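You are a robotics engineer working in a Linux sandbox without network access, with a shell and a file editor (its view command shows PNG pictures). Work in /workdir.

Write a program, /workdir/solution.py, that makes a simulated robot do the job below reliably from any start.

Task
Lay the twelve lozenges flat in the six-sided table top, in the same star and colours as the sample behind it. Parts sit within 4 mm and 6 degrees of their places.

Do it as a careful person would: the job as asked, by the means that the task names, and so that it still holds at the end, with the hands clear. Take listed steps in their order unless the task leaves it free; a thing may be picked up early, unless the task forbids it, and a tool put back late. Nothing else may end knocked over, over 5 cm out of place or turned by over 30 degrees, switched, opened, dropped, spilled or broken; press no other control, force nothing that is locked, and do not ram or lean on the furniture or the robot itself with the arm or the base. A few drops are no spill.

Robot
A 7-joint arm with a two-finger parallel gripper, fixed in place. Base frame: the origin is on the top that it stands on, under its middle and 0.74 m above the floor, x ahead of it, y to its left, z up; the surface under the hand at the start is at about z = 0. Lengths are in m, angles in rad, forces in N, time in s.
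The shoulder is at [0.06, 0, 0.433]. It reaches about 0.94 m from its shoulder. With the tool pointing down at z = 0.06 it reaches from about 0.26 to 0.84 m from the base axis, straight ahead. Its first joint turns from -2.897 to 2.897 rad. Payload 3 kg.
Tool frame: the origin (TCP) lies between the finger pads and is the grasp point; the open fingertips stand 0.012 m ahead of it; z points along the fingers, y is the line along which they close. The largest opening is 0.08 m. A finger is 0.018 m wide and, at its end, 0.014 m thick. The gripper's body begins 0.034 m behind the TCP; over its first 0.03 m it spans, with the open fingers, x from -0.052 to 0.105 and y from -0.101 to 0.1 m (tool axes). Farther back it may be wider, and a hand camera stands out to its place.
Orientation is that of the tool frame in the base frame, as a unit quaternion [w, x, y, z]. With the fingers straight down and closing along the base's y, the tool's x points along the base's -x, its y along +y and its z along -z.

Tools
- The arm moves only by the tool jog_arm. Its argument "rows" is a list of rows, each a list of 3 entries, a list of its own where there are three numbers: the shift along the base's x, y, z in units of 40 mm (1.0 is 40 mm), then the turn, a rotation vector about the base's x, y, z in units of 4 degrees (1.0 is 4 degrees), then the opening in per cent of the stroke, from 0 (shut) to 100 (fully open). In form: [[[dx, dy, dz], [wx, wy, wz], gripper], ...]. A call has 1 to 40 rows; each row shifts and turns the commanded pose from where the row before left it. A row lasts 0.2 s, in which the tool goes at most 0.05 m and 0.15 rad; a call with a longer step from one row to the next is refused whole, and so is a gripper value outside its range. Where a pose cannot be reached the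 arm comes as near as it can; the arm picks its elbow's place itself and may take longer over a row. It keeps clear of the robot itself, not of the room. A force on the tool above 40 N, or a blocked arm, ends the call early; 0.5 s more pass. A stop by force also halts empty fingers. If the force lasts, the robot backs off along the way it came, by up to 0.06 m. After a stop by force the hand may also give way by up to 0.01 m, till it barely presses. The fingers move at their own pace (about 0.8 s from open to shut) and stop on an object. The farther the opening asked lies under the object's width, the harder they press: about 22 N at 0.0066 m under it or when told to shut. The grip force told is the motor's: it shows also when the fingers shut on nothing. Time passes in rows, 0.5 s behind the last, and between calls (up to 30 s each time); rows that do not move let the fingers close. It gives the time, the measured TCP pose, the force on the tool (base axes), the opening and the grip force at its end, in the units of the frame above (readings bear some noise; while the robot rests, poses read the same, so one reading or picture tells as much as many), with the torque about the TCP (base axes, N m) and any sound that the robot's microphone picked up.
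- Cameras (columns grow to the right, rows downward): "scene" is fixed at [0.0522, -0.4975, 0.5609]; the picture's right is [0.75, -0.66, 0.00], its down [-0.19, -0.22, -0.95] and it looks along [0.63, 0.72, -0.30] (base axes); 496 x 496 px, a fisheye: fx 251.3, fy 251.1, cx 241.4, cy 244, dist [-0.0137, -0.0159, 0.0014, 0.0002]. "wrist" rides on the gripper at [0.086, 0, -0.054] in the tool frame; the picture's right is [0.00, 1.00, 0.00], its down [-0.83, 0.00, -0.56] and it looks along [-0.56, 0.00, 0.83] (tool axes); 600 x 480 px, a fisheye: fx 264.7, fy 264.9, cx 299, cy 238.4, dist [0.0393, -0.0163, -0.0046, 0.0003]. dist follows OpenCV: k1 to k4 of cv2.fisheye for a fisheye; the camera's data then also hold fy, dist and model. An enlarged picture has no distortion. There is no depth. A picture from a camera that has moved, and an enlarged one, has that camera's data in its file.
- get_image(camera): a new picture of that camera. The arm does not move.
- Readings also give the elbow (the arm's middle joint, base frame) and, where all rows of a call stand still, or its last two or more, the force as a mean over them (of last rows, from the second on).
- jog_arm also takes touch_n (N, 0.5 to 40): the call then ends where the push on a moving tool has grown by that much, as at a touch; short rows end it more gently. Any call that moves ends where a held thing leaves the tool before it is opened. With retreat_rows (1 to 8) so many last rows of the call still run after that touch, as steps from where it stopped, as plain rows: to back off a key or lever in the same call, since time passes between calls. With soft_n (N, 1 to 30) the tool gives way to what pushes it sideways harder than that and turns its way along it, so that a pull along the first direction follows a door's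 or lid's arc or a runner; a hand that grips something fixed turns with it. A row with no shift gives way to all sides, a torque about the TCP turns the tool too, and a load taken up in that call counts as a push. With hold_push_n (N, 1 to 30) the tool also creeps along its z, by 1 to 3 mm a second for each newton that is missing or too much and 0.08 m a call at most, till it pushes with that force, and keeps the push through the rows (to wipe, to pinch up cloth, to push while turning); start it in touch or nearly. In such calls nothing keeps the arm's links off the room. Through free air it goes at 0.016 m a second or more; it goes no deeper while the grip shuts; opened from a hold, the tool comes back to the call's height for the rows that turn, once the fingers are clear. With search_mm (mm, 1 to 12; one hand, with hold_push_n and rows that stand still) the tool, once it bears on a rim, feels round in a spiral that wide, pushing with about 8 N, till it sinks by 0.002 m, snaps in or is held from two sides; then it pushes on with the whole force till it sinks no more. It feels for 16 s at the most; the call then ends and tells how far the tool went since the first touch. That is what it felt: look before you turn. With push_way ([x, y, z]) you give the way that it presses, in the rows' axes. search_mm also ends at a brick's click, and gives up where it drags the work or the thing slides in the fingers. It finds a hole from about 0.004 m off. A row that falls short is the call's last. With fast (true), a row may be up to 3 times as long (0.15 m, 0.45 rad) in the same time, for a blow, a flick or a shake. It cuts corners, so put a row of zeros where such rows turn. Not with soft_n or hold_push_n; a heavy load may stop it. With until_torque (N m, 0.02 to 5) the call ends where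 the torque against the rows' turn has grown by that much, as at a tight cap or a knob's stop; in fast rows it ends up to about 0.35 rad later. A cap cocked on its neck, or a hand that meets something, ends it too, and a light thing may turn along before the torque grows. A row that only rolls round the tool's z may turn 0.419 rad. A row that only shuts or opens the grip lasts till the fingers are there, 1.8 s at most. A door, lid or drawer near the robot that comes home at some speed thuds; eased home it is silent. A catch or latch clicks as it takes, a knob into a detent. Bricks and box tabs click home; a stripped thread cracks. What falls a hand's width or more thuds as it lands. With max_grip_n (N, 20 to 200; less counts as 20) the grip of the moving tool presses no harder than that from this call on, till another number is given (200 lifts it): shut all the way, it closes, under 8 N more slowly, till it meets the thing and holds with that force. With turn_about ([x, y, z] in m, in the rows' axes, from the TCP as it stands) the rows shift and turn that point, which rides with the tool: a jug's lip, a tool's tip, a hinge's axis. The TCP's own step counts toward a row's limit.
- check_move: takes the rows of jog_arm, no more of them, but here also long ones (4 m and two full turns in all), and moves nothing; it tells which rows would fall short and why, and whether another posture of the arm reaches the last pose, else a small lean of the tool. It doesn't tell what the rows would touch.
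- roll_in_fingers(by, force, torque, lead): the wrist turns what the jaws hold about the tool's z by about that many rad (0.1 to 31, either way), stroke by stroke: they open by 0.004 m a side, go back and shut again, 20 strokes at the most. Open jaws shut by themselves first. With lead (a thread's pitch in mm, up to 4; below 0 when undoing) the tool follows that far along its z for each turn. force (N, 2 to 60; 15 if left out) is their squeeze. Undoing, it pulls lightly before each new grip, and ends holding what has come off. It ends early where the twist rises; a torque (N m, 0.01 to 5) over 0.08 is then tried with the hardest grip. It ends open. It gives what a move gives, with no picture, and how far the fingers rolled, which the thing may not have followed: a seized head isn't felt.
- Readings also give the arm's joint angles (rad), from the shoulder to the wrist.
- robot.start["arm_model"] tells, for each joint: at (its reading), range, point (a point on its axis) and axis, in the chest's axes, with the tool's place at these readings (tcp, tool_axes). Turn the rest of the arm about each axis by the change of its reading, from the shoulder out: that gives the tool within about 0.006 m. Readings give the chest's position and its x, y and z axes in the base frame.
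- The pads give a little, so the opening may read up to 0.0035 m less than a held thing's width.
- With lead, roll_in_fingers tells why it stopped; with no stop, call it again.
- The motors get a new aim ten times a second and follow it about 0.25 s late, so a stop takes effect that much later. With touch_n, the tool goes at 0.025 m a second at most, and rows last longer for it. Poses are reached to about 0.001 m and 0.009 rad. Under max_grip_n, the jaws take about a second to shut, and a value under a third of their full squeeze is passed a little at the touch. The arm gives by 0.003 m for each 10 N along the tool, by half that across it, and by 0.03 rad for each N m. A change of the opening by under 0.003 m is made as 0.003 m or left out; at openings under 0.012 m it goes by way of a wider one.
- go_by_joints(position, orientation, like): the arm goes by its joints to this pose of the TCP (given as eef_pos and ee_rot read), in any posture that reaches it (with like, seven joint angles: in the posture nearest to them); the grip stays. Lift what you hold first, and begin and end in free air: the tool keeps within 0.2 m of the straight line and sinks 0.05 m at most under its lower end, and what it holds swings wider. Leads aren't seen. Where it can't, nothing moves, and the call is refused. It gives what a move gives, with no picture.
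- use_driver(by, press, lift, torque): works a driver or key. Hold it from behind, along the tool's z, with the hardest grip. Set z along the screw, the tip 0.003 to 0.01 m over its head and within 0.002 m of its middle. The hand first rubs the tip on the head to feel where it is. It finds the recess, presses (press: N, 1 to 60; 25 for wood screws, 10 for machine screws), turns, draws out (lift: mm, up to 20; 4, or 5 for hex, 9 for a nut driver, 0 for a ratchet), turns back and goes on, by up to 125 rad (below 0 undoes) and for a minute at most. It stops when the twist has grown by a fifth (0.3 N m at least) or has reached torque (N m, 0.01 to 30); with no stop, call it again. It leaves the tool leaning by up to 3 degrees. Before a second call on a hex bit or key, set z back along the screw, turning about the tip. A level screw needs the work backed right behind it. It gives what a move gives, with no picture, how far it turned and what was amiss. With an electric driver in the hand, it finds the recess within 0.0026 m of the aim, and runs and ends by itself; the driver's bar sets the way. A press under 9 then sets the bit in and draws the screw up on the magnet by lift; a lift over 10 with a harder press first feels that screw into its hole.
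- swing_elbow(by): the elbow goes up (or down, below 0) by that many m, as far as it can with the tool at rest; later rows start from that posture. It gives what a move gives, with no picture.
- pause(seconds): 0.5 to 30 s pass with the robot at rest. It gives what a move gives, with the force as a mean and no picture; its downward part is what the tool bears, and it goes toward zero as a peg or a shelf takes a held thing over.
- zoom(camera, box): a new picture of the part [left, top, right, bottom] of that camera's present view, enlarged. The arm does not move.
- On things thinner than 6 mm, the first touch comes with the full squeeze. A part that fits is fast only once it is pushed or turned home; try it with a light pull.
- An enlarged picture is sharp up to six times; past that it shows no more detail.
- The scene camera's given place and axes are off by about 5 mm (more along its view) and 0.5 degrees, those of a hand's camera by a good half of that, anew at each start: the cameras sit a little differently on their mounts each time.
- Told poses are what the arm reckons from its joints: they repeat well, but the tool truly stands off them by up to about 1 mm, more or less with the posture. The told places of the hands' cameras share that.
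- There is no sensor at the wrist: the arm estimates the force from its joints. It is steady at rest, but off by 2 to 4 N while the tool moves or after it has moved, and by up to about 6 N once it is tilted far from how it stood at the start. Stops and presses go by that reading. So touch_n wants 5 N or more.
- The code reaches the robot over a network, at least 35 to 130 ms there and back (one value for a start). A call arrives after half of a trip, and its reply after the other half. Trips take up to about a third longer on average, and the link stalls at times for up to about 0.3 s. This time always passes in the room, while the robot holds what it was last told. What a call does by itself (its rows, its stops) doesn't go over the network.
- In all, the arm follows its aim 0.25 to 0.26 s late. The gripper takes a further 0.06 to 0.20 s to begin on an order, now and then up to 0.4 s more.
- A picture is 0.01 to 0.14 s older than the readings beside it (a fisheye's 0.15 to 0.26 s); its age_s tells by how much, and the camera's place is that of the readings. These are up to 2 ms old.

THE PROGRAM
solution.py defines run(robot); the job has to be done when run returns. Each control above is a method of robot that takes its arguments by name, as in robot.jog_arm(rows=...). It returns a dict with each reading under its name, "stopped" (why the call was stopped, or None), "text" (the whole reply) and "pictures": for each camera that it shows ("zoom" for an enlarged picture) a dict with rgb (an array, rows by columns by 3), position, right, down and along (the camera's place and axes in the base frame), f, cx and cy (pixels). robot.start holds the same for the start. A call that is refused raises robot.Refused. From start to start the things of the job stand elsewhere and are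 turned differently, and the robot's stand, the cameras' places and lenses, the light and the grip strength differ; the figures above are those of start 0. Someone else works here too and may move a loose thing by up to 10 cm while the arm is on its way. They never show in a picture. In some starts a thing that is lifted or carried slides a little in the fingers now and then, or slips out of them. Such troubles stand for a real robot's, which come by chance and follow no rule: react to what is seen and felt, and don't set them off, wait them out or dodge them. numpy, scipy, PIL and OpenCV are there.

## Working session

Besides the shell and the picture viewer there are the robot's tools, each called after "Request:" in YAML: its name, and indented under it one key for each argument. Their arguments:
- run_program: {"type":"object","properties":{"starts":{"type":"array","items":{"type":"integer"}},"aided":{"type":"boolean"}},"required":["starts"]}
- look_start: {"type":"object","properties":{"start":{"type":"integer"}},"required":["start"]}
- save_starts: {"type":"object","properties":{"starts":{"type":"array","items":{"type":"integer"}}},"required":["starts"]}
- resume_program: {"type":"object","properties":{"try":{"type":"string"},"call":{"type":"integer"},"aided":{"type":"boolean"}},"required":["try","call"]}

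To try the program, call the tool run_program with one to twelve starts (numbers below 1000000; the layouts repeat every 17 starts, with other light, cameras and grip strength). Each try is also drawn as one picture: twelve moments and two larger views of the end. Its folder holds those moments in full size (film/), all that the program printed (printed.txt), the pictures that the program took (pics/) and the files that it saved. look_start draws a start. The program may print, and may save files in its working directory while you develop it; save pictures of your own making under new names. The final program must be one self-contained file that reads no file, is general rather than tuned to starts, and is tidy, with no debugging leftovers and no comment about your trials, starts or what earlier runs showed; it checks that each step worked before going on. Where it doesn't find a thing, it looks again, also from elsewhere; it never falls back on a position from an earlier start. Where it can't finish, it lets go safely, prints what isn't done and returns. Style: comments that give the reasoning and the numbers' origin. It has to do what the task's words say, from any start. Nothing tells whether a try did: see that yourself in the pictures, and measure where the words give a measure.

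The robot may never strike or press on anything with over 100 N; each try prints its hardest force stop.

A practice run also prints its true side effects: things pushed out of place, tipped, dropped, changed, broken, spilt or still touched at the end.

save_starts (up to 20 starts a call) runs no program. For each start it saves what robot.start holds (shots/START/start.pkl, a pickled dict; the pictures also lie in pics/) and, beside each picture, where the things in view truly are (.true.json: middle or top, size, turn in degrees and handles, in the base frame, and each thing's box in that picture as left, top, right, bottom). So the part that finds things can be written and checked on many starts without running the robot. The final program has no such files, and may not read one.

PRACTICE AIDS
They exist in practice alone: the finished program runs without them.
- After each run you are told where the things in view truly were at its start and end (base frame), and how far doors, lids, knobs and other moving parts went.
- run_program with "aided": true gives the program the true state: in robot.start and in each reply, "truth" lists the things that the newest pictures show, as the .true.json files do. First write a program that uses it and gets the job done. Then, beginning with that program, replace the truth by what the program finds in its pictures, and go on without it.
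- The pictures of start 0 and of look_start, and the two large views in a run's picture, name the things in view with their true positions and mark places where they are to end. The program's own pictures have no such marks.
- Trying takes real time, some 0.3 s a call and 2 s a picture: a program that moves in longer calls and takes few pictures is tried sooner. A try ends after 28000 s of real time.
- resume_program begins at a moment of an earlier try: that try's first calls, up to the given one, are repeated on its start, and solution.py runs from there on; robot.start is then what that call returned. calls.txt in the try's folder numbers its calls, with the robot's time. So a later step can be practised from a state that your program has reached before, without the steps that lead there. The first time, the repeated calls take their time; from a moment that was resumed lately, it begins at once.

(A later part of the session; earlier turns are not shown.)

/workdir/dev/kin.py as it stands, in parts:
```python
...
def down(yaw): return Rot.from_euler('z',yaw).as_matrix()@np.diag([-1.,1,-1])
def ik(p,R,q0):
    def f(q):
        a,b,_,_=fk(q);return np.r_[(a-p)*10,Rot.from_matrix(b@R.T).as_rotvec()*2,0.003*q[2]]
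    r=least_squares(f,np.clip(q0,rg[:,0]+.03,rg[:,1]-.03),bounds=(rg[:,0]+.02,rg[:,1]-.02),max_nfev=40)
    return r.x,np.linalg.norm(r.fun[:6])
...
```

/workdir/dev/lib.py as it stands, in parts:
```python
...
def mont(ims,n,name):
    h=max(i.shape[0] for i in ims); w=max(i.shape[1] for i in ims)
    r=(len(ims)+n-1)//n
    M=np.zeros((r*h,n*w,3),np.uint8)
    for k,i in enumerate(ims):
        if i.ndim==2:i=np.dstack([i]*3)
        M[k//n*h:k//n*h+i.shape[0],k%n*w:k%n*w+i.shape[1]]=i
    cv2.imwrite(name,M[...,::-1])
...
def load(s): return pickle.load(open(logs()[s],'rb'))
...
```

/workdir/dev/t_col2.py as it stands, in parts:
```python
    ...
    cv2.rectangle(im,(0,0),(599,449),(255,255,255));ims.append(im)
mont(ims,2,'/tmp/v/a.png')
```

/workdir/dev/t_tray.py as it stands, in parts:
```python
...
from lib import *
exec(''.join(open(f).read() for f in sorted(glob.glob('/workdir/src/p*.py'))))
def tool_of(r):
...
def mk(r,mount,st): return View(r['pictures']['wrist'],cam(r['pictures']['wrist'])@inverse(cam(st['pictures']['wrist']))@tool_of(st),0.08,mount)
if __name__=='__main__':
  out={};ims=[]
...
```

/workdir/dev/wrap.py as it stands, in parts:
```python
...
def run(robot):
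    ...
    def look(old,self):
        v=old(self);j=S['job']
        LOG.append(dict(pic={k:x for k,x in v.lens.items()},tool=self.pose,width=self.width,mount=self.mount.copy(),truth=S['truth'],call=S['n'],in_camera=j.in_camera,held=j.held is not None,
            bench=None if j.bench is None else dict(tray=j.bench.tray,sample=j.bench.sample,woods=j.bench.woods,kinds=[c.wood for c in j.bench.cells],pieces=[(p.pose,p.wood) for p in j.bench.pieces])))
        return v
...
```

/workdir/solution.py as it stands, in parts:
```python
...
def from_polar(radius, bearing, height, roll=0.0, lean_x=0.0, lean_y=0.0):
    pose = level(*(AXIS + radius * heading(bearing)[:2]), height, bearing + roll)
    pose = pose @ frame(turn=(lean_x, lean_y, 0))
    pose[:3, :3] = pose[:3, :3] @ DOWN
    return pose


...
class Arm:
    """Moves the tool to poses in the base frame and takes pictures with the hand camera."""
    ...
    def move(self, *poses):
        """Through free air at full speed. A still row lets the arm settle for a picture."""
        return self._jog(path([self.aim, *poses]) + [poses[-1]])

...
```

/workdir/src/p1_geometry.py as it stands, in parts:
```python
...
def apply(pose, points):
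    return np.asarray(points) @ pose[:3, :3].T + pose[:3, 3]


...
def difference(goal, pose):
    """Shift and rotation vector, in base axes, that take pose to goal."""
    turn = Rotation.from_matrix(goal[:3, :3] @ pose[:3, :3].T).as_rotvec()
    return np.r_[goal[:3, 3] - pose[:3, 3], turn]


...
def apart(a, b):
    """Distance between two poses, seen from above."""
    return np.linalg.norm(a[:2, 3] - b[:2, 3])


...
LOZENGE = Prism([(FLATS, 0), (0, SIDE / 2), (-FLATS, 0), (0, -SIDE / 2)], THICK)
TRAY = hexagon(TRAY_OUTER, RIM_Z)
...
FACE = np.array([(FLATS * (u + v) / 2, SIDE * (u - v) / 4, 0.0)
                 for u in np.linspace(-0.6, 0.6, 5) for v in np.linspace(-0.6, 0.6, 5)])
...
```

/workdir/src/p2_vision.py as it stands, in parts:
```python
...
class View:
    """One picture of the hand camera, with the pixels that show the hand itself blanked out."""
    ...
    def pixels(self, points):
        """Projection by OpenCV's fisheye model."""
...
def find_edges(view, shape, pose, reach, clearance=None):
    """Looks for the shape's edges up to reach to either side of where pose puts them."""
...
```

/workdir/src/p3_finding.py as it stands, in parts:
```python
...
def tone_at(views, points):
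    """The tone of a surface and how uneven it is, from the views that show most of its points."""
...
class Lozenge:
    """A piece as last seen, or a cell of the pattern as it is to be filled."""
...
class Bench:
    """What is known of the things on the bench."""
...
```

```bash
cd /workdir && grep -v -E "^(eef_pos|ee_rot|contact_force|torque|width|finger_force)" runs/009_start3/printed.txt | cut -c1-220 | head -90
```

```text
survey (0,) pic 11 t=37 pieces 12 [6, 3, 3] kinds [0, 0, 0, 0, 0, 0, 2, 1, 2, 1, 2, 1] open 12 real 28
take wood 0 r 0.360 az -74 roll -25 lean 6 call 31 t=37 checks 7
    recheck #11 [-0.3, 1.5, 0.7] yaw -0.0 sup [1.0, 1.0] truth-est [0.3, 1.0, -1.0] yaw 0.5 tilt 0
    held #12 change [0.3, -0.6, -0.6] [-0.5, 0.3, -0.1] sup [1.0, 1.0] tilt 0.5 truth-est [0.8, 1.6, -0.6] yaw -0.3 tilt 0 
  lay cell 3 off 0.0
    held #13 change [-0.2, 0.4, -1.1] [1.5, -1.1, -0.4] sup [0.0, 0.75] tilt 1.3 truth-est [-1.4, 1.8, 0.9] yaw 0.5 tilt 1 anchor [-0.6, -0.4, 0.6, 0.8, -7.3, 0.6] 1.0
    held #14 change [-0.1, -0.1, 0.3] [-0.3, 0.1, 0.2] sup [0.0, 0.7] tilt 0.2 truth-est [-0.7, 1.6, -0.0] yaw -0.1 tilt 1 anchor [-0.6, -0.3, 0.6, 2.5, -5.5, 2.2] 0.67
    recheck #15 [0.3, 0.6, 0.8] yaw 0.2 sup [1.0, 1.0] truth-est [-1.4, 1.6, -0.3] yaw -0.3 tilt 0
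take wood 0 r 0.497 az 36 roll 5 lean 6 call 54 t=72 checks 13
    recheck #16 [0.0, 0.0, 0.0] yaw 0.0 sup [1.0, 1.0] truth-est [-0.1, 1.4, 0.3] yaw -0.6 tilt 0
Looking again: a lozenge is not where it was expected.
     [call 59] stop: clock: 79.4
joint angles: [2.155, [0.3112, 0.1811, 0.1491] [-0.9, -1.0, 1.0] 0.0798
     [call 60] stop: clock: 80.1
joint angles: [2.154, -0. [0.311, 0.182, 0.15] [-0.7, -1.7, 1.1] 0.0798
survey (0,) pic 27 t=107 pieces 12 [6, 3, 3] kinds [0, 0, 0, 0, 0, 0, 2, 1, 2, 1, 2, 1] open 11 real 24
take wood 0 r 0.498 az 36 roll 5 lean 6 call 87 t=107 checks 22
    recheck #27 [0.0, 0.0, 0.0] yaw 0.0 sup [1.0, 1.0] truth-est [-1.7, 1.4, 0.2] yaw -0.5 tilt 0
Looking again: a lozenge is not where it was expected.
     [call 92] stop: clock: 122.1
joint angles: [2.187, [0.3115, 0.1808, 0.15] [-1.0, -0.7, -0.2] 0.0798
     [call 93] stop: clock: 122.9
joint angles: [2.187, [0.312, 0.181, 0.1502] [-1.0, -0.5, 0.0] 0.0798
     [call 95] stop: stopped in row 1: the arm was blocked (arm near the robot's body); the commanded pose is now the measured one [0.3095, 0.1838, 0.1576] [-0.3, -0.7, 0.2] 0.0798
     [call 97] stop: clock: 128.0
joint angles: [2.829,  [0.344, 0.1034, 0.2809] [0.2, 1.0, -0.2] 0.0798
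survey (0,) pic 38 t=149 pieces 12 [6, 3, 3] kinds [0, 0, 0, 0, 0, 0, 2, 1, 2, 1, 2, 1] open 11 real 24
take wood 0 r 0.498 az 36 roll 5 lean 6 call 120 t=149 checks 31
    recheck #38 [-1.8, -0.4, 1.0] yaw -0.3 sup [1.0, 1.0] truth-est [0.5, 1.7, -0.6] yaw -0.5 tilt 0
    held #39 change [0.1, -2.2, -0.4] [0.9, 0.2, 0.1] sup [1.0, 1.0] tilt 0.6 truth-est [-0.7, 1.6, -0.1] yaw 0.3 tilt 0 
  lay cell 2 off 0.0
    held #40 change [0.0, -0.0, 0.1] [-0.3, 0.5, -0.3] sup [1.0, 1.0] tilt 0.7 truth-est [-1.7, 0.9, -0.5] yaw 0.6 tilt 1 anchor [-1.3, 0.2, -0.2, 3.9, -1.3, 4.4] 1.0
    held #41 change [-0.2, -0.2, -0.6] [-1.0, -1.1, 0.4] sup [1.0, 1.0] tilt 1.8 truth-est [-1.2, 2.2, -0.4] yaw -0.2 tilt 1 anchor [-0.9, 0.5, -0.7, 1.3, -0.2, 4.5] 0.67
    recheck #42 [0.3, -0.9, 1.1] yaw 0.2 sup [1.0, 1.0] truth-est [-1.3, 1.8, -0.6] yaw -0.3 tilt 0
take wood 0 r 0.630 az 44 roll -7 lean -0 call 143 t=179 checks 37
    recheck #43 [-2.5, -3.6, 0.7] yaw 0.5 sup [1.0, 1.0] truth-est [-0.2, 2.4, -0.0] yaw -0.2 tilt 0
    held #44 change [-0.9, -2.1, -0.7] [0.8, -0.1, 0.0] sup [1.0, 1.0] tilt 0.5 truth-est [-0.3, 1.4, -0.1] yaw -0.1 tilt 0 
  lay cell 4 off 0.0
    held #45 change [-0.0, 0.2, 0.4] [-0.4, 0.5, -0.4] sup [1.0, 1.0] tilt 0.8 truth-est [-1.7, 2.6, -0.5] yaw 0.4 tilt 1 anchor [-1.3, 0.8, 0.5, 1.1, -0.0, 2.4] 0.5
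    held #46 change [0.2, -0.7, -1.2] [-0.7, -1.5, 0.8] sup [1.0, 1.0] tilt 1.7 truth-est [-2.0, 3.6, 0.7] yaw -0.8 tilt 1 anchor [-1.6, 1.3, 0.5, 0.4, 0.2, 1.2] 0.5
    recheck #47 [0.0, 0.0, 0.0] yaw 0.0 sup [0.0, 0.75] truth-est [-1.0, 4.3, 0.5] yaw -1.1 tilt 0
Looking again: a lozenge is not where it was expected.
     [call 174] stop: clock: 215.7
joint angles: [2.26,  [0.3483, 0.0834, 0.3097] [-0.4, -0.2, 1.6] 0.0798
     [call 176] stop: clock: 216.6
joint angles: [2.26, [0.3483, 0.0834, 0.3097] [-0.4, -0.1, 1.5] 0.0798
survey (0,) pic 58 t=233 pieces 12 [6, 3, 3] kinds [0, 0, 0, 0, 0, 0, 2, 1, 2, 1, 2, 1] open 9 real 25
take wood 0 r 0.354 az -35 roll 40 lean -0 call 192 t=233 checks 46
    recheck #58 [0.0, 0.0, 0.0] yaw 0.0 sup [1.0, 1.0] truth-est [-1.2, 1.3, -0.7] yaw -0.8 tilt 0
Looking again: a lozenge is not where it was expected.
     [call 207] stop: clock: 260.8
joint angles: [2.257, 1. [0.3477, 0.0838, 0.3094] [0.1, -0.9, 1.0] 0.0798
     [call 209] stop: clock: 261.7
joint angles: [2.257, 1. [0.3477, 0.0837, 0.3094] [-0.1, -0.7, 1.0] 0.0798
survey (0,) pic 69 t=278 pieces 12 [6, 3, 3] kinds [0, 0, 0, 0, 0, 0, 2, 1, 2, 1, 2, 1] open 9 real 25
take wood 0 r 0.354 az -35 roll 40 lean -0 call 225 t=278 checks 54
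    recheck #69 [-0.7, 0.2, 0.2] yaw 0.0 sup [1.0, 1.0] truth-est [-0.6, 1.7, -0.5] yaw -0.4 tilt 0
    held #70 change [1.7, -1.0, -1.6] [1.1, -0.8, -0.5] sup [0.0, 0.75] tilt 1.3 truth-est [-1.5, 1.7, 0.7] yaw 0.0 tilt 0 
  lay cell 1 off 0.0
    held #71 change [0.0, 0.5, -0.6] [0.4, 0.2, 0.4] sup [0.0, 0.75] tilt 0.4 truth-est [-2.3, 0.7, 0.5] yaw 0.5 tilt 1 anchor [-0.7, 0.5, -0.5, 2.8, 0.3, 2.9] 0.5
    held #72 change [0.0, -0.2, 0.3] [-0.1, -0.1, -0.2] sup [0.0, 0.75] tilt 0.1 truth-est [-1.9, 1.0, 0.4] yaw 0.0 tilt 1 anchor [-0.4, 0.5, -0.5, 3.3, -0.3, 1.5] 0.5
    recheck #73 [0.0, 0.0, 0.0] yaw 0.0 sup [0.2, 0.8] truth-est [-1.7, 0.5, 0.5] yaw -0.1 tilt 0
Looking again: a lozenge is not where it was expected.
     [call 246] stop: clock: 311.8
joint angles: [-0.389 [0.3379, 0.1366, 0.2486] [-0.9, -1.1, -1.2] 0.0798
     [call 247] stop: clock: 312.6
joint angles: [-0.4, 0.16 [0.323, 0.1643, 0.2576] [0.4, -1.0, 0.4] 0.0798
     [call 249] stop: clock: 313.5
joint angles: [-0.539,  [0.3175, 0.1724, 0.2642] [0.4, -1.7, 1.7] 0.0798
     [call 251] stop: clock: 314.4
joint angles: [-0.567,  [0.3189, 0.17, 0.2652] [-0.5, -0.4, 1.9] 0.0798
     [call 253] stop: clock: 315.4
joint angles: [-0.862, 0. [0.3382, 0.137, 0.2712] [-1.1, -0.6, 1.5] 0.0798
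     [call 255] stop: clock: 316.4
joint angles: [-1.143, 0 [0.3546, 0.0909, 0.274] [0.8, -0.8, 0.4] 0.0798
     [call 257] stop: clock: 317.5
joint angles: [-1.388, [0.3636, 0.042, 0.276] [-0.1, -0.7, 1.4] 0.0798
survey (0,) pic 80 t=318 pieces 12 [6, 3, 3] kinds [0, 0, 0, 0, 0, 0, 2, 1, 2, 1, 2, 1] open 9 real 29
   odd piece [356.7, -44.3, 24.1] tilt 0.0 truth-est [-1.7, 2.3, 1.4] yaw 0.1 tilt 0
   odd piece [184.5, 407.0, 53.0] tilt 31.1 truth-est [-1.5, 39.0, -35.5] yaw -67.0 tilt 0
   odd piece [382.9, 462.6, 23.4] tilt 0.8 truth-est [2.1, 6.4, -5.9] yaw -1.1 tilt 0
slide by 2.2 call 274
Looking again: the arm did not get to where it was sent.
     [call 283] stop: clock: 340.4
joint angles: [-1.36 [0.3632, 0.0421, 0.2751] [-0.7, -1.0, 2.0] 0.0798
     [call 284] stop: clock: 341.2
joint angles: [-1.293, 0. [0.3571, 0.0699, 0.2752] [1.3, -1.6, 1.9] 0.0798
     [call 286] stop: clock: 342.0
joint angles: [-1.297 [0.3533, 0.0794, 0.2756] [-0.5, -1.1, 0.6] 0.0798
     [call 288] stop: clock: 342.8
```

```bash
cd /workdir/dev && cat > rl.py <<'E'
import sys,time
from lib import *
exec(''.join(open(f).read() for f in sorted(glob.glob('/workdir/src/p*.py'))))
def rlog(name):
    L=pickle.load(open(glob.glob(f'/workdir/runs/{name}*/log.pkl')[0],'rb'))
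    for e in L: e['pic']['rgb']=cv2.imdecode(e['pic']['rgb'],1)
    return L
def view(e,mount=None): return View(e['pic'],e['tool'],e['width'],e['mount'] if mount is None else mount)
def bench(e):
    b=e['bench'];B=Bench(b['tray'],b['sample'],b['woods'],b['kinds']);B.pieces=[Lozenge(p,w) for p,w in b['pieces']];return B
def draw(v,items=(),edges=(),k=1):
    im=v.lens['rgb'].copy();m=np.isnan(v.image[...,0]);im[m]=im[m]*.75+[0,0,50]
    im=cv2.resize(im,None,fx=k,fy=k,interpolation=cv2.INTER_CUBIC)
    for shape,pose in items:
        for p in v.pixels(apply(pose,shape.rim)): cv2.circle(im,tuple(((p+.5)*k-.5).round().astype(int).tolist()),1,(0,255,255),-1)
    for ed in edges:
        if ed is None: continue
        for p,c,o in zip(v.pixels(ed.seen_at),ed.contrast,ed.outline): cv2.circle(im,tuple(((p+.5)*k-.5).round().astype(int).tolist()),2,(255,0,255) if c<.45 else (0,255,0) if o else (0,0,255),-1)
    return im
def show(L,idx,name='/tmp/v/a.png',n=3,k=1):
    ims=[]
    for i in idx:
        e=L[i];v=view(e);items=[];ed=[]
        if e['bench']:
            B=bench(e);items=[(TRAY,B.tray)]+[(LOZENGE,p.pose) for p in B.pieces];ed=[find_edges(v,TRAY,B.tray,.004,B.clearance)]
        if e['held']: items.append((LOZENGE,v.pose@e['in_camera']));ed.append(find_edges(v,LOZENGE,v.pose@e['in_camera'],.003))
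        im=draw(v,items,ed,k);cv2.putText(im,str(i),(5,25),0,.8,(255,255,255),2);ims.append(im)
    mont(ims,n,name)
if __name__=='__main__':
    show(rlog(sys.argv[1]),list(map(int,sys.argv[2:])))
E
python rl.py 009 13 16 45 46 47 73; python -c "
from rl import *
L=rlog('009')
print({(tuple(t['centre']),t['yaw']) for e in L for t in e['truth'] if t['name']=='table top'})
print(L[11]['bench']['tray'].round(4),L[11]['bench']['woods'],difference(L[11]['mount'],np.eye(4)))
for i in (11,15,16,27,38,42,43,47,58,69,73):
    e=L[i];B=bench(e);v=view(e);p=min(B.pieces,key=lambda p:apart(p.pose,e['tool']));print(i,tone_at([v],apply(p.pose,FACE)))
"
```

```text
{((0.354, 0.05, 0.01), -90.0), ((0.355, 0.05, 0.01), -90.0)}
[[ 1.     -0.0016  0.      0.3558]
 [ 0.0016  1.      0.      0.0481]
 [ 0.      0.      1.      0.02  ]
 [ 0.      0.      0.      1.    ]] [[ 2.02559336  1.15542632 -1.97790516]
 [ 3.30391709  1.40359668 -1.13670608]
 [ 5.03434316  2.23057208 -1.39577445]] [-0.0005153   0.00010058  0.00297485 -0.00432828  0.00258345 -0.0018207 ]
11 (array([ 1.98120586,  1.47349423, -1.67517204]), np.float64(0.07491868734359741))
15 (array([ 2.10684784,  1.22484657, -1.8861763 ]), np.float64(0.06026214733719826))
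16 (array([ 1.91659282,  1.31989707, -1.97530479]), np.float64(0.44847393035888666))
27 (array([ 1.80713046,  1.29938722, -1.88680267]), np.float64(0.44510379433631897))
38 (array([ 1.81504116,  1.46262882, -1.67509937]), np.float64(0.06583557277917862))
42 (array([ 1.85813503,  1.53873339, -1.50366755]), np.float64(0.17251019179821014))
43 (array([ 1.97094122,  1.54360798, -1.77451954]), np.float64(0.12788833677768707))
47 (array([ 2.04556407,  1.38346969, -1.77161789]), np.float64(0.1903030276298523))
58 (array([ 2.09173233,  1.31175984, -1.79044743]), np.float64(0.3174491226673126))
69 (array([ 2.15653389,  1.29905507, -1.84442081]), np.float64(0.3046015799045563))
73 (array([ 1.97126952,  1.47481406, -1.581429  ]), np.float64(0.2247658371925354))
```

View /tmp/v/a.png

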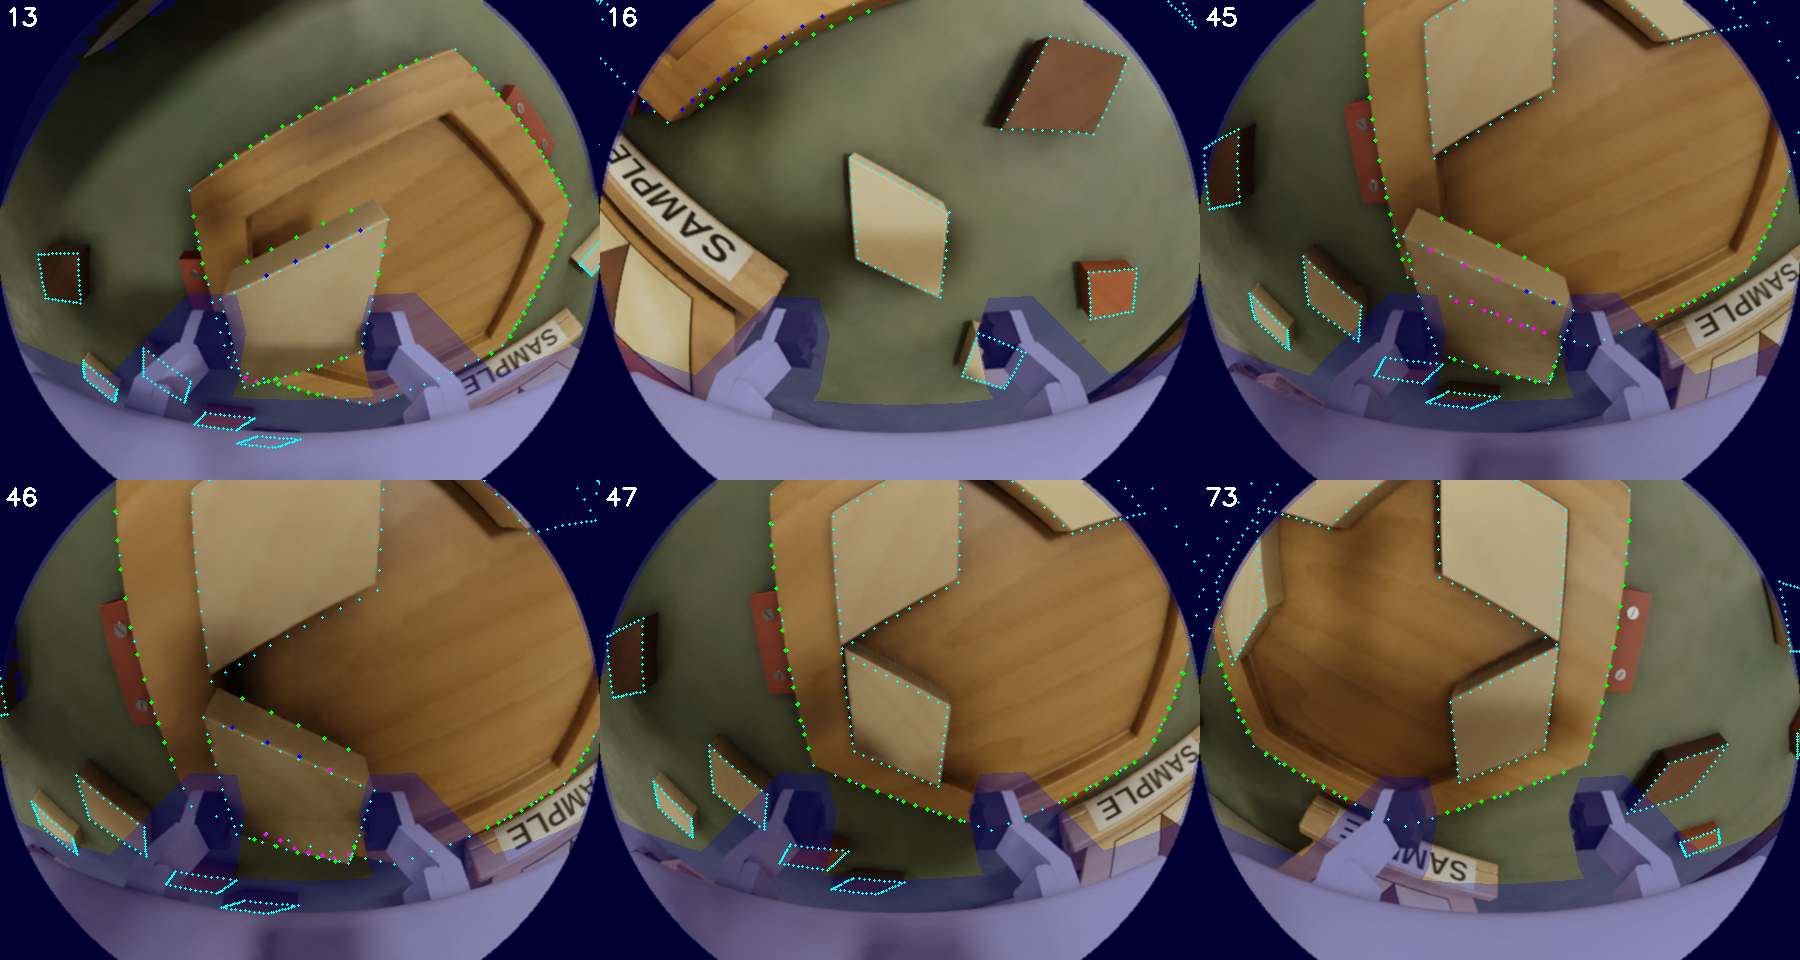

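```bash
cd /workdir && cat > dev/e_elbow.py <<'E'

def run(robot):
    last={}
    class R:
        start=robot.start
        def jog_arm(s,**k):
            r=robot.jog_arm(**k);last['r']=r;return r
        def __getattr__(s,n): return getattr(robot,n)
    arm=Arm(R())
    def go(*c):
        ok=arm.move(from_polar(c[0],np.radians(c[1]),c[2],*np.radians(c[3:])));r=last['r'];print(c,ok,np.round(r['joint angles'],2).tolist(),r['elbow'])
    def swing(by=.3):
        r=robot.swing_elbow(by=by);print('swing',r['text'].split('\n')[-1][:150],r['clock']-last['r']['clock'],np.round(r['joint angles'],2).tolist(),r['elbow'],np.round(np.array(r['eef_pos'])-last['r']['eef_pos'],4))
    go(.30,10,.31,0);go(.33,10,.33,0,0,-20);go(.315,10,.31,0);go(.315,10,.18,0);go(.315,10,.14,-75);go(.315,10,.14,165);go(.31,10,.09,0)
    go(.36,-70,.09,-25,0,6);go(.31,-70,.09,-25);go(.31,-10,.09,-20);go(.22,-10,.09,-20,0,6);go(.22,-10,.05,-20,0,6);go(.22,-10,.09,-20,0,6);go(.31,-10,.09,-20);swing()
    go(.22,10,.09,50,0,12);go(.22,10,.05,50,0,12);go(.22,10,.09,50,0,12);go(.33,10,.09,50);go(.42,10,.09,0);swing();go(.6,40,.09,0);go(.36,30,.09,0);go(.36,30,.31,0);go(.3,30,.31,0);swing();go(.3,80,.31,0);go(.3,-80,.31,0)
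E
cat src/p*.py dev/e_elbow.py > solution.py
```

```text
(no output)
```

Request:
run_program:
  starts: [3]
  aided: true

```text
start 3: the program ran to its end; ended at 64 s after 28 calls; force stops 0; side effects: none; picture: runs/010_start3/film.png
truly, at the start (base frame, m): maple lozenge middle [0.156, 0.297, 0.009], turned -79.0 degrees; maple lozenge middle [0.35, -0.2, 0.009], turned -25.0 degrees; maple lozenge middle [0.507, 0.44, 0.009], turned -112.0 degrees; maple lozenge middle [0.159, -0.342, 0.009], turned -129.0 degrees; maple lozenge middle [0.462, 0.291, 0.009], turned -110.0 degrees; maple lozenge middle [0.334, -0.341, 0.009], turned -34.0 degrees; walnut lozenge middle [0.33, 0.302, 0.009], turned -14.0 degrees; cherry lozenge middle [0.46, -0.218, 0.009], turned -91.0 degrees; walnut lozenge middle [0.203, -0.2, 0.009], turned -88.0 degrees; cherry lozenge middle [0.385, 0.469, 0.009], turned 99.0 degrees; walnut lozenge middle [0.552, -0.209, 0.009], turned -99.0 degrees; cherry lozenge middle [0.183, 0.446, 0.009], turned -130.0 degrees
truly, at the end (base frame, m): maple lozenge middle [0.156, 0.297, 0.009], turned -79.0 degrees; maple lozenge middle [0.35, -0.2, 0.009], turned -25.0 degrees; maple lozenge middle [0.507, 0.44, 0.009], turned -112.0 degrees; maple lozenge middle [0.159, -0.342, 0.009], turned -129.0 degrees; maple lozenge middle [0.462, 0.291, 0.009], turned -110.0 degrees; maple lozenge middle [0.334, -0.341, 0.009], turned -34.0 degrees; walnut lozenge middle [0.33, 0.302, 0.009], turned -14.0 degrees; cherry lozenge middle [0.46, -0.218, 0.009], turned -91.0 degrees; walnut lozenge middle [0.203, -0.2, 0.009], turned -88.0 degrees; cherry lozenge middle [0.385, 0.469, 0.009], turned 99.0 degrees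; walnut lozenge middle [0.552, -0.209, 0.009], turned -99.0 degrees; cherry lozenge middle [0.183, 0.446, 0.009], turned -130.0 degrees
0, 0.14, 165) True [1.9, -0.53, -2.08, 2.8, -1.43, 0.46, -1.89] [0.1898, -0.16, 0.686]
(0.31, 10, 0.09, 0) True [2.05, -0.72, -2.3, 2.7, -1.72, 0.52, 1.19] [0.2299, -0.192, 0.635]
(0.36, -70, 0.09, -25, 0, 6) True [1.1, -0.56, -2.59, 2.61, -1.08, 0.3, 1.19] [-0.006, -0.222, 0.663]
(0.31, -70, 0.09, -25) True [1.1, -0.51, -2.66, 2.7, -1.64, 0.23, 1.68] [-0.0052, -0.2121, 0.6729]
(0.31, -10, 0.09, -20) True [1.62, -0.78, -2.23, 2.71, -1.74, 0.61, 1.52] [0.1381, -0.255, 0.6219]
(0.22, -10, 0.09, -20, 0, 6) True [1.61, -0.62, -2.37, 2.88, -1.79, 0.46, 1.52] [0.1279, -0.2299, 0.6549]
(0.22, -10, 0.05, -20, 0, 6) True [1.68, -0.81, -2.48, 2.79, -1.95, 0.55, 1.62] [0.141, -0.266, 0.604]
(0.22, -10, 0.09, -20, 0, 6) True [1.62, -0.62, -2.37, 2.88, -1.78, 0.46, 1.52] [0.1281, -0.229, 0.6549]
(0.31, -10, 0.09, -20) True [1.72, -0.7, -2.31, 2.7, -1.71, 0.5, 1.53] [0.157, -0.234, 0.6389]
swing chest axes: [[1.0, 0.0001, 0.0], [-0.0001, 1.0, 0.0], [0.0, 0.0, 1.0]] 1.5 [2.24, -0.49, -2.74, 2.69, -1.61, 0.18, 1.58] [0.2191, -0.151, 0.6751] [0.0001 0.0005 0.0003]
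(0.22, 10, 0.09, 50, 0, 12) True [2.23, -0.51, -2.4, 2.88, -1.68, 0.54, 0.44] [0.2311, -0.1309, 0.678]
(0.22, 10, 0.05, 50, 0, 12) True [2.3, -0.71, -2.51, 2.79, -1.86, 0.62, 0.56] [0.267, -0.1581, 0.6299]
(0.22, 10, 0.09, 50, 0, 12) True [2.24, -0.51, -2.4, 2.88, -1.66, 0.54, 0.44] [0.232, -0.1291, 0.679]
(0.33, 10, 0.09, 50) True [2.22, -0.64, -2.4, 2.66, -1.62, 0.42, 0.3] [0.2481, -0.156, 0.6499]
(0.42, 10, 0.09, 0) True [2.3, -0.74, -2.37, 2.44, -1.36, 0.5, 0.95] [0.275, -0.153, 0.625]
swing chest axes: [[1.0, 0.0001, 0.0], [-0.0001, 1.0, 0.0], [0.0, 0.0, 1.0]] 1.3999999999999986 [2.75, -0.56, -2.77, 2.49, -1.0, 0.23, 0.74] [0.2861, -0.0609, 0.6611] [-0.0001 -0.0003 -0.0004]
(0.6, 40, 0.09, 0) True [2.86, -1.25, -2.09, 1.86, -1.38, 1.0, 0.74] [0.381, -0.019, 0.492]
(0.36, 30, 0.09, 0) True [2.23, -1.02, -2.1, 2.6, -1.7, 0.84, 1.06] [0.2949, -0.1858, 0.5629]
(0.36, 30, 0.31, 0) True [1.7, -0.98, -1.24, 2.73, -1.03, 1.16, 0.74] [0.168, -0.236, 0.6321]
(0.3, 30, 0.31, 0) True [1.5, -1.1, -1.11, 2.9, -1.02, 1.22, 0.74] [0.1139, -0.271, 0.6079]
swing chest axes: [[1.0, 0.0, 0.0], [0.0, 1.0, 0.0], [0.0, 0.0, 1.0]] 1.7999999999999972 [0.82, -0.63, -0.37, 2.98, -0.31, 0.79, 0.22] [-0.003, -0.1121, 0.733] [-0.0005  0.0001  0.0004]
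(0.3, 80, 0.31, 0) True [1.48, -0.61, -0.1, 2.99, -0.09, 0.76, 0.06] [0.0581, -0.1131, 0.739]
(0.3, -80, 0.31, 0) True [-0.67, -0.82, -0.87, 2.94, -0.74, 0.96, 0.54] [-0.1321, 0.073, 0.687]
```

```bash
cd /workdir && cat runs/010*/printed.txt | head -12
```

```text
(0.3, 10, 0.31, 0) True [0.6, -0.66, -0.52, 2.97, -0.43, 0.82, 0.31] [-0.0319, -0.1119, 0.726]
(0.33, 10, 0.33, 0, 0, -20) True [0.78, -0.88, -0.85, 3.03, -1.06, 0.67, 0.68] [-0.0449, -0.19, 0.677]
(0.315, 10, 0.31, 0) True [0.95, -0.77, -0.9, 2.9, -0.75, 0.94, 0.54] [0.0059, -0.186, 0.696]
(0.315, 10, 0.18, 0) True [1.6, -0.12, -1.59, 2.95, -0.56, 0.22, 0.38] [0.143, -0.0361, 0.7469]
(0.315, 10, 0.14, -75) True [2.57, -0.25, -2.66, 2.86, -1.03, 0.13, 2.06] [0.2052, -0.048, 0.7219]
(0.315, 10, 0.14, 165) True [1.9, -0.53, -2.08, 2.8, -1.43, 0.46, -1.89] [0.1898, -0.16, 0.686]
(0.31, 10, 0.09, 0) True [2.05, -0.72, -2.3, 2.7, -1.72, 0.52, 1.19] [0.2299, -0.192, 0.635]
(0.36, -70, 0.09, -25, 0, 6) True [1.1, -0.56, -2.59, 2.61, -1.08, 0.3, 1.19] [-0.006, -0.222, 0.663]
(0.31, -70, 0.09, -25) True [1.1, -0.51, -2.66, 2.7, -1.64, 0.23, 1.68] [-0.0052, -0.2121, 0.6729]
(0.31, -10, 0.09, -20) True [1.62, -0.78, -2.23, 2.71, -1.74, 0.61, 1.52] [0.1381, -0.255, 0.6219]
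(0.22, -10, 0.09, -20, 0, 6) True [1.61, -0.62, -2.37, 2.88, -1.79, 0.46, 1.52] [0.1279, -0.2299, 0.6549]
(0.22, -10, 0.05, -20, 0, 6) True [1.68, -0.81, -2.48, 2.79, -1.95, 0.55, 1.62] [0.141, -0.266, 0.604]
```

```bash
cd /workdir/dev && cat > t_reach2.py <<'E'
from kin import *
for t in (0,12,20,30):
  print('lean',t)
  for z in (0.03,0.09,0.13,0.18,0.25,0.33):
    out=[]
    for r in (.22,.26,.31,.34,.38,.42):
      R=Rot.from_euler('y',t,degrees=True).as_matrix()@down(0)
      q,e=ik(np.array([0.06+r,0,z]),R,[0,.3,0,2.6,0,.3,0])
      out.append('%5.2f %4.2f %5.2f%s|'%(q[1],q[3],q[5],' ' if e<2e-3 and abs(q[2])<.1 else '!'))
    print('%.2f'%z,*out)
E
python t_reach2.py
```

```text
lean 0
0.03  0.75 2.96 -0.56!|  0.72 2.89 -0.46 |  0.68 2.78 -0.31 |  0.67 2.71 -0.23 |  0.67 2.60 -0.13 |  0.69 2.49 -0.04 |
0.09  0.44 2.77  0.10!|  0.44 2.99 -0.31!|  0.41 2.89 -0.16 |  0.42 2.81 -0.09 |  0.45 2.70 -0.01 |  0.49 2.58  0.08 |
0.13  0.23 2.93  0.05!|  0.34 2.90  0.23!|  0.24 2.89  0.01 |  0.25 2.86  0.03 |  0.30 2.74  0.10 |  0.35 2.62  0.17 |
0.18 -1.13 3.02  1.16!| -0.54 3.02  0.55!| -0.03 2.99  0.17 |  0.03 2.90  0.21 |  0.11 2.78  0.25 |  0.18 2.66  0.30 |
0.25 -1.71 3.02  1.79!| -1.71 3.02  1.72!| -0.35 3.00  0.49 | -0.25 2.91  0.48 | -0.14 2.79  0.49 | -0.03 2.66  0.51 |
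0.33 -1.71 3.02  1.79!| -1.10 3.02  1.19!| -0.62 2.94  0.82 | -0.50 2.85  0.79 | -0.36 2.74  0.76 | -0.23 2.61  0.76 |
lean 12
0.03  0.65 2.91 -0.21 |  0.62 2.82 -0.09 |  0.62 2.69  0.04 |  0.63 2.61  0.11 |  0.65 2.50  0.20 |  0.68 2.38  0.29 |
0.09  0.38 2.92  0.12!|  0.36 2.89  0.12 |  0.38 2.79  0.19 |  0.40 2.70  0.25 |  0.45 2.58  0.33 |  0.49 2.45  0.40 |
0.13  0.60 2.96  0.67!|  0.18 2.96  0.25!|  0.21 2.83  0.31 |  0.25 2.74  0.36 |  0.31 2.62  0.42 |  0.37 2.49  0.49 |
0.18 -1.02 3.02  1.16!| -0.10 3.02  0.44 |  0.01 2.86  0.48 |  0.07 2.77  0.51 |  0.15 2.64  0.56 |  0.23 2.51  0.61 |
0.25 -1.44 3.02  1.61!| -0.42 3.01  0.76 | -0.25 2.86  0.74 | -0.17 2.77  0.75 | -0.06 2.64  0.77 |  0.04 2.51  0.79 |
0.33 -0.97 3.02  1.27!| -0.67 2.93  1.09 | -0.47 2.79  1.03 | -0.37 2.71  1.01 | -0.24 2.59  1.01 | -0.12 2.46  1.02 |
lean 20
0.03  0.61 2.84  0.04 |  0.60 2.75  0.14 |  0.61 2.62  0.26 |  0.63 2.53  0.33 |  0.66 2.41  0.42 |  0.70 2.28  0.50 |
0.09  0.34 2.93  0.25!|  0.35 2.84  0.30 |  0.39 2.70  0.40 |  0.42 2.61  0.46 |  0.47 2.49  0.53 |  0.53 2.36  0.61 |
0.13  0.33 2.95  0.51!|  0.19 2.89  0.44!|  0.24 2.74  0.51 |  0.28 2.65  0.56 |  0.35 2.52  0.62 |  0.41 2.39  0.69 |
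0.18 -0.32 3.02  0.68!| -0.05 2.92  0.62 |  0.06 2.77  0.67 |  0.12 2.67  0.70 |  0.20 2.55  0.75 |  0.28 2.41  0.80 |
0.25 -0.60 3.02  1.01!| -0.33 2.92  0.90 | -0.17 2.76  0.90 | -0.09 2.67  0.91 |  0.01 2.54  0.94 |  0.11 2.41  0.97 |
0.33 -0.72 2.95  1.26 | -0.55 2.84  1.20 | -0.37 2.70  1.17 | -0.28 2.61  1.16 | -0.16 2.48  1.16 | -0.04 2.35  1.18 |
lean 30
0.03  0.60 2.75  0.31 |  0.61 2.64  0.41 |  0.64 2.50  0.52 |  0.66 2.41  0.59 |  0.70 2.28  0.68 |  0.75 2.15  0.76 |
0.09  0.35 2.85  0.47 |  0.38 2.73  0.55 |  0.44 2.58  0.65 |  0.47 2.49  0.70 |  0.53 2.36  0.78 |  0.59 2.22  0.85 |
0.13  0.20 2.89  0.61!|  0.23 2.77  0.66 |  0.30 2.62  0.74 |  0.35 2.52  0.79 |  0.42 2.39  0.86 |  0.49 2.25  0.93 |
0.18 -0.05 2.93  0.79 |  0.04 2.80  0.82 |  0.14 2.64  0.88 |  0.20 2.55  0.92 |  0.28 2.41  0.97 |  0.36 2.27  1.03 |
0.25 -0.32 2.92  1.07 | -0.20 2.80  1.07 | -0.06 2.64  1.09 |  0.01 2.54  1.11 |  0.11 2.41  1.14 |  0.21 2.27  1.19 |
0.33 -0.55 2.85  1.37 | -0.41 2.73  1.34 | -0.25 2.58  1.33 | -0.16 2.49  1.33 | -0.04 2.36  1.35 |  0.07 2.22  1.38 |
```

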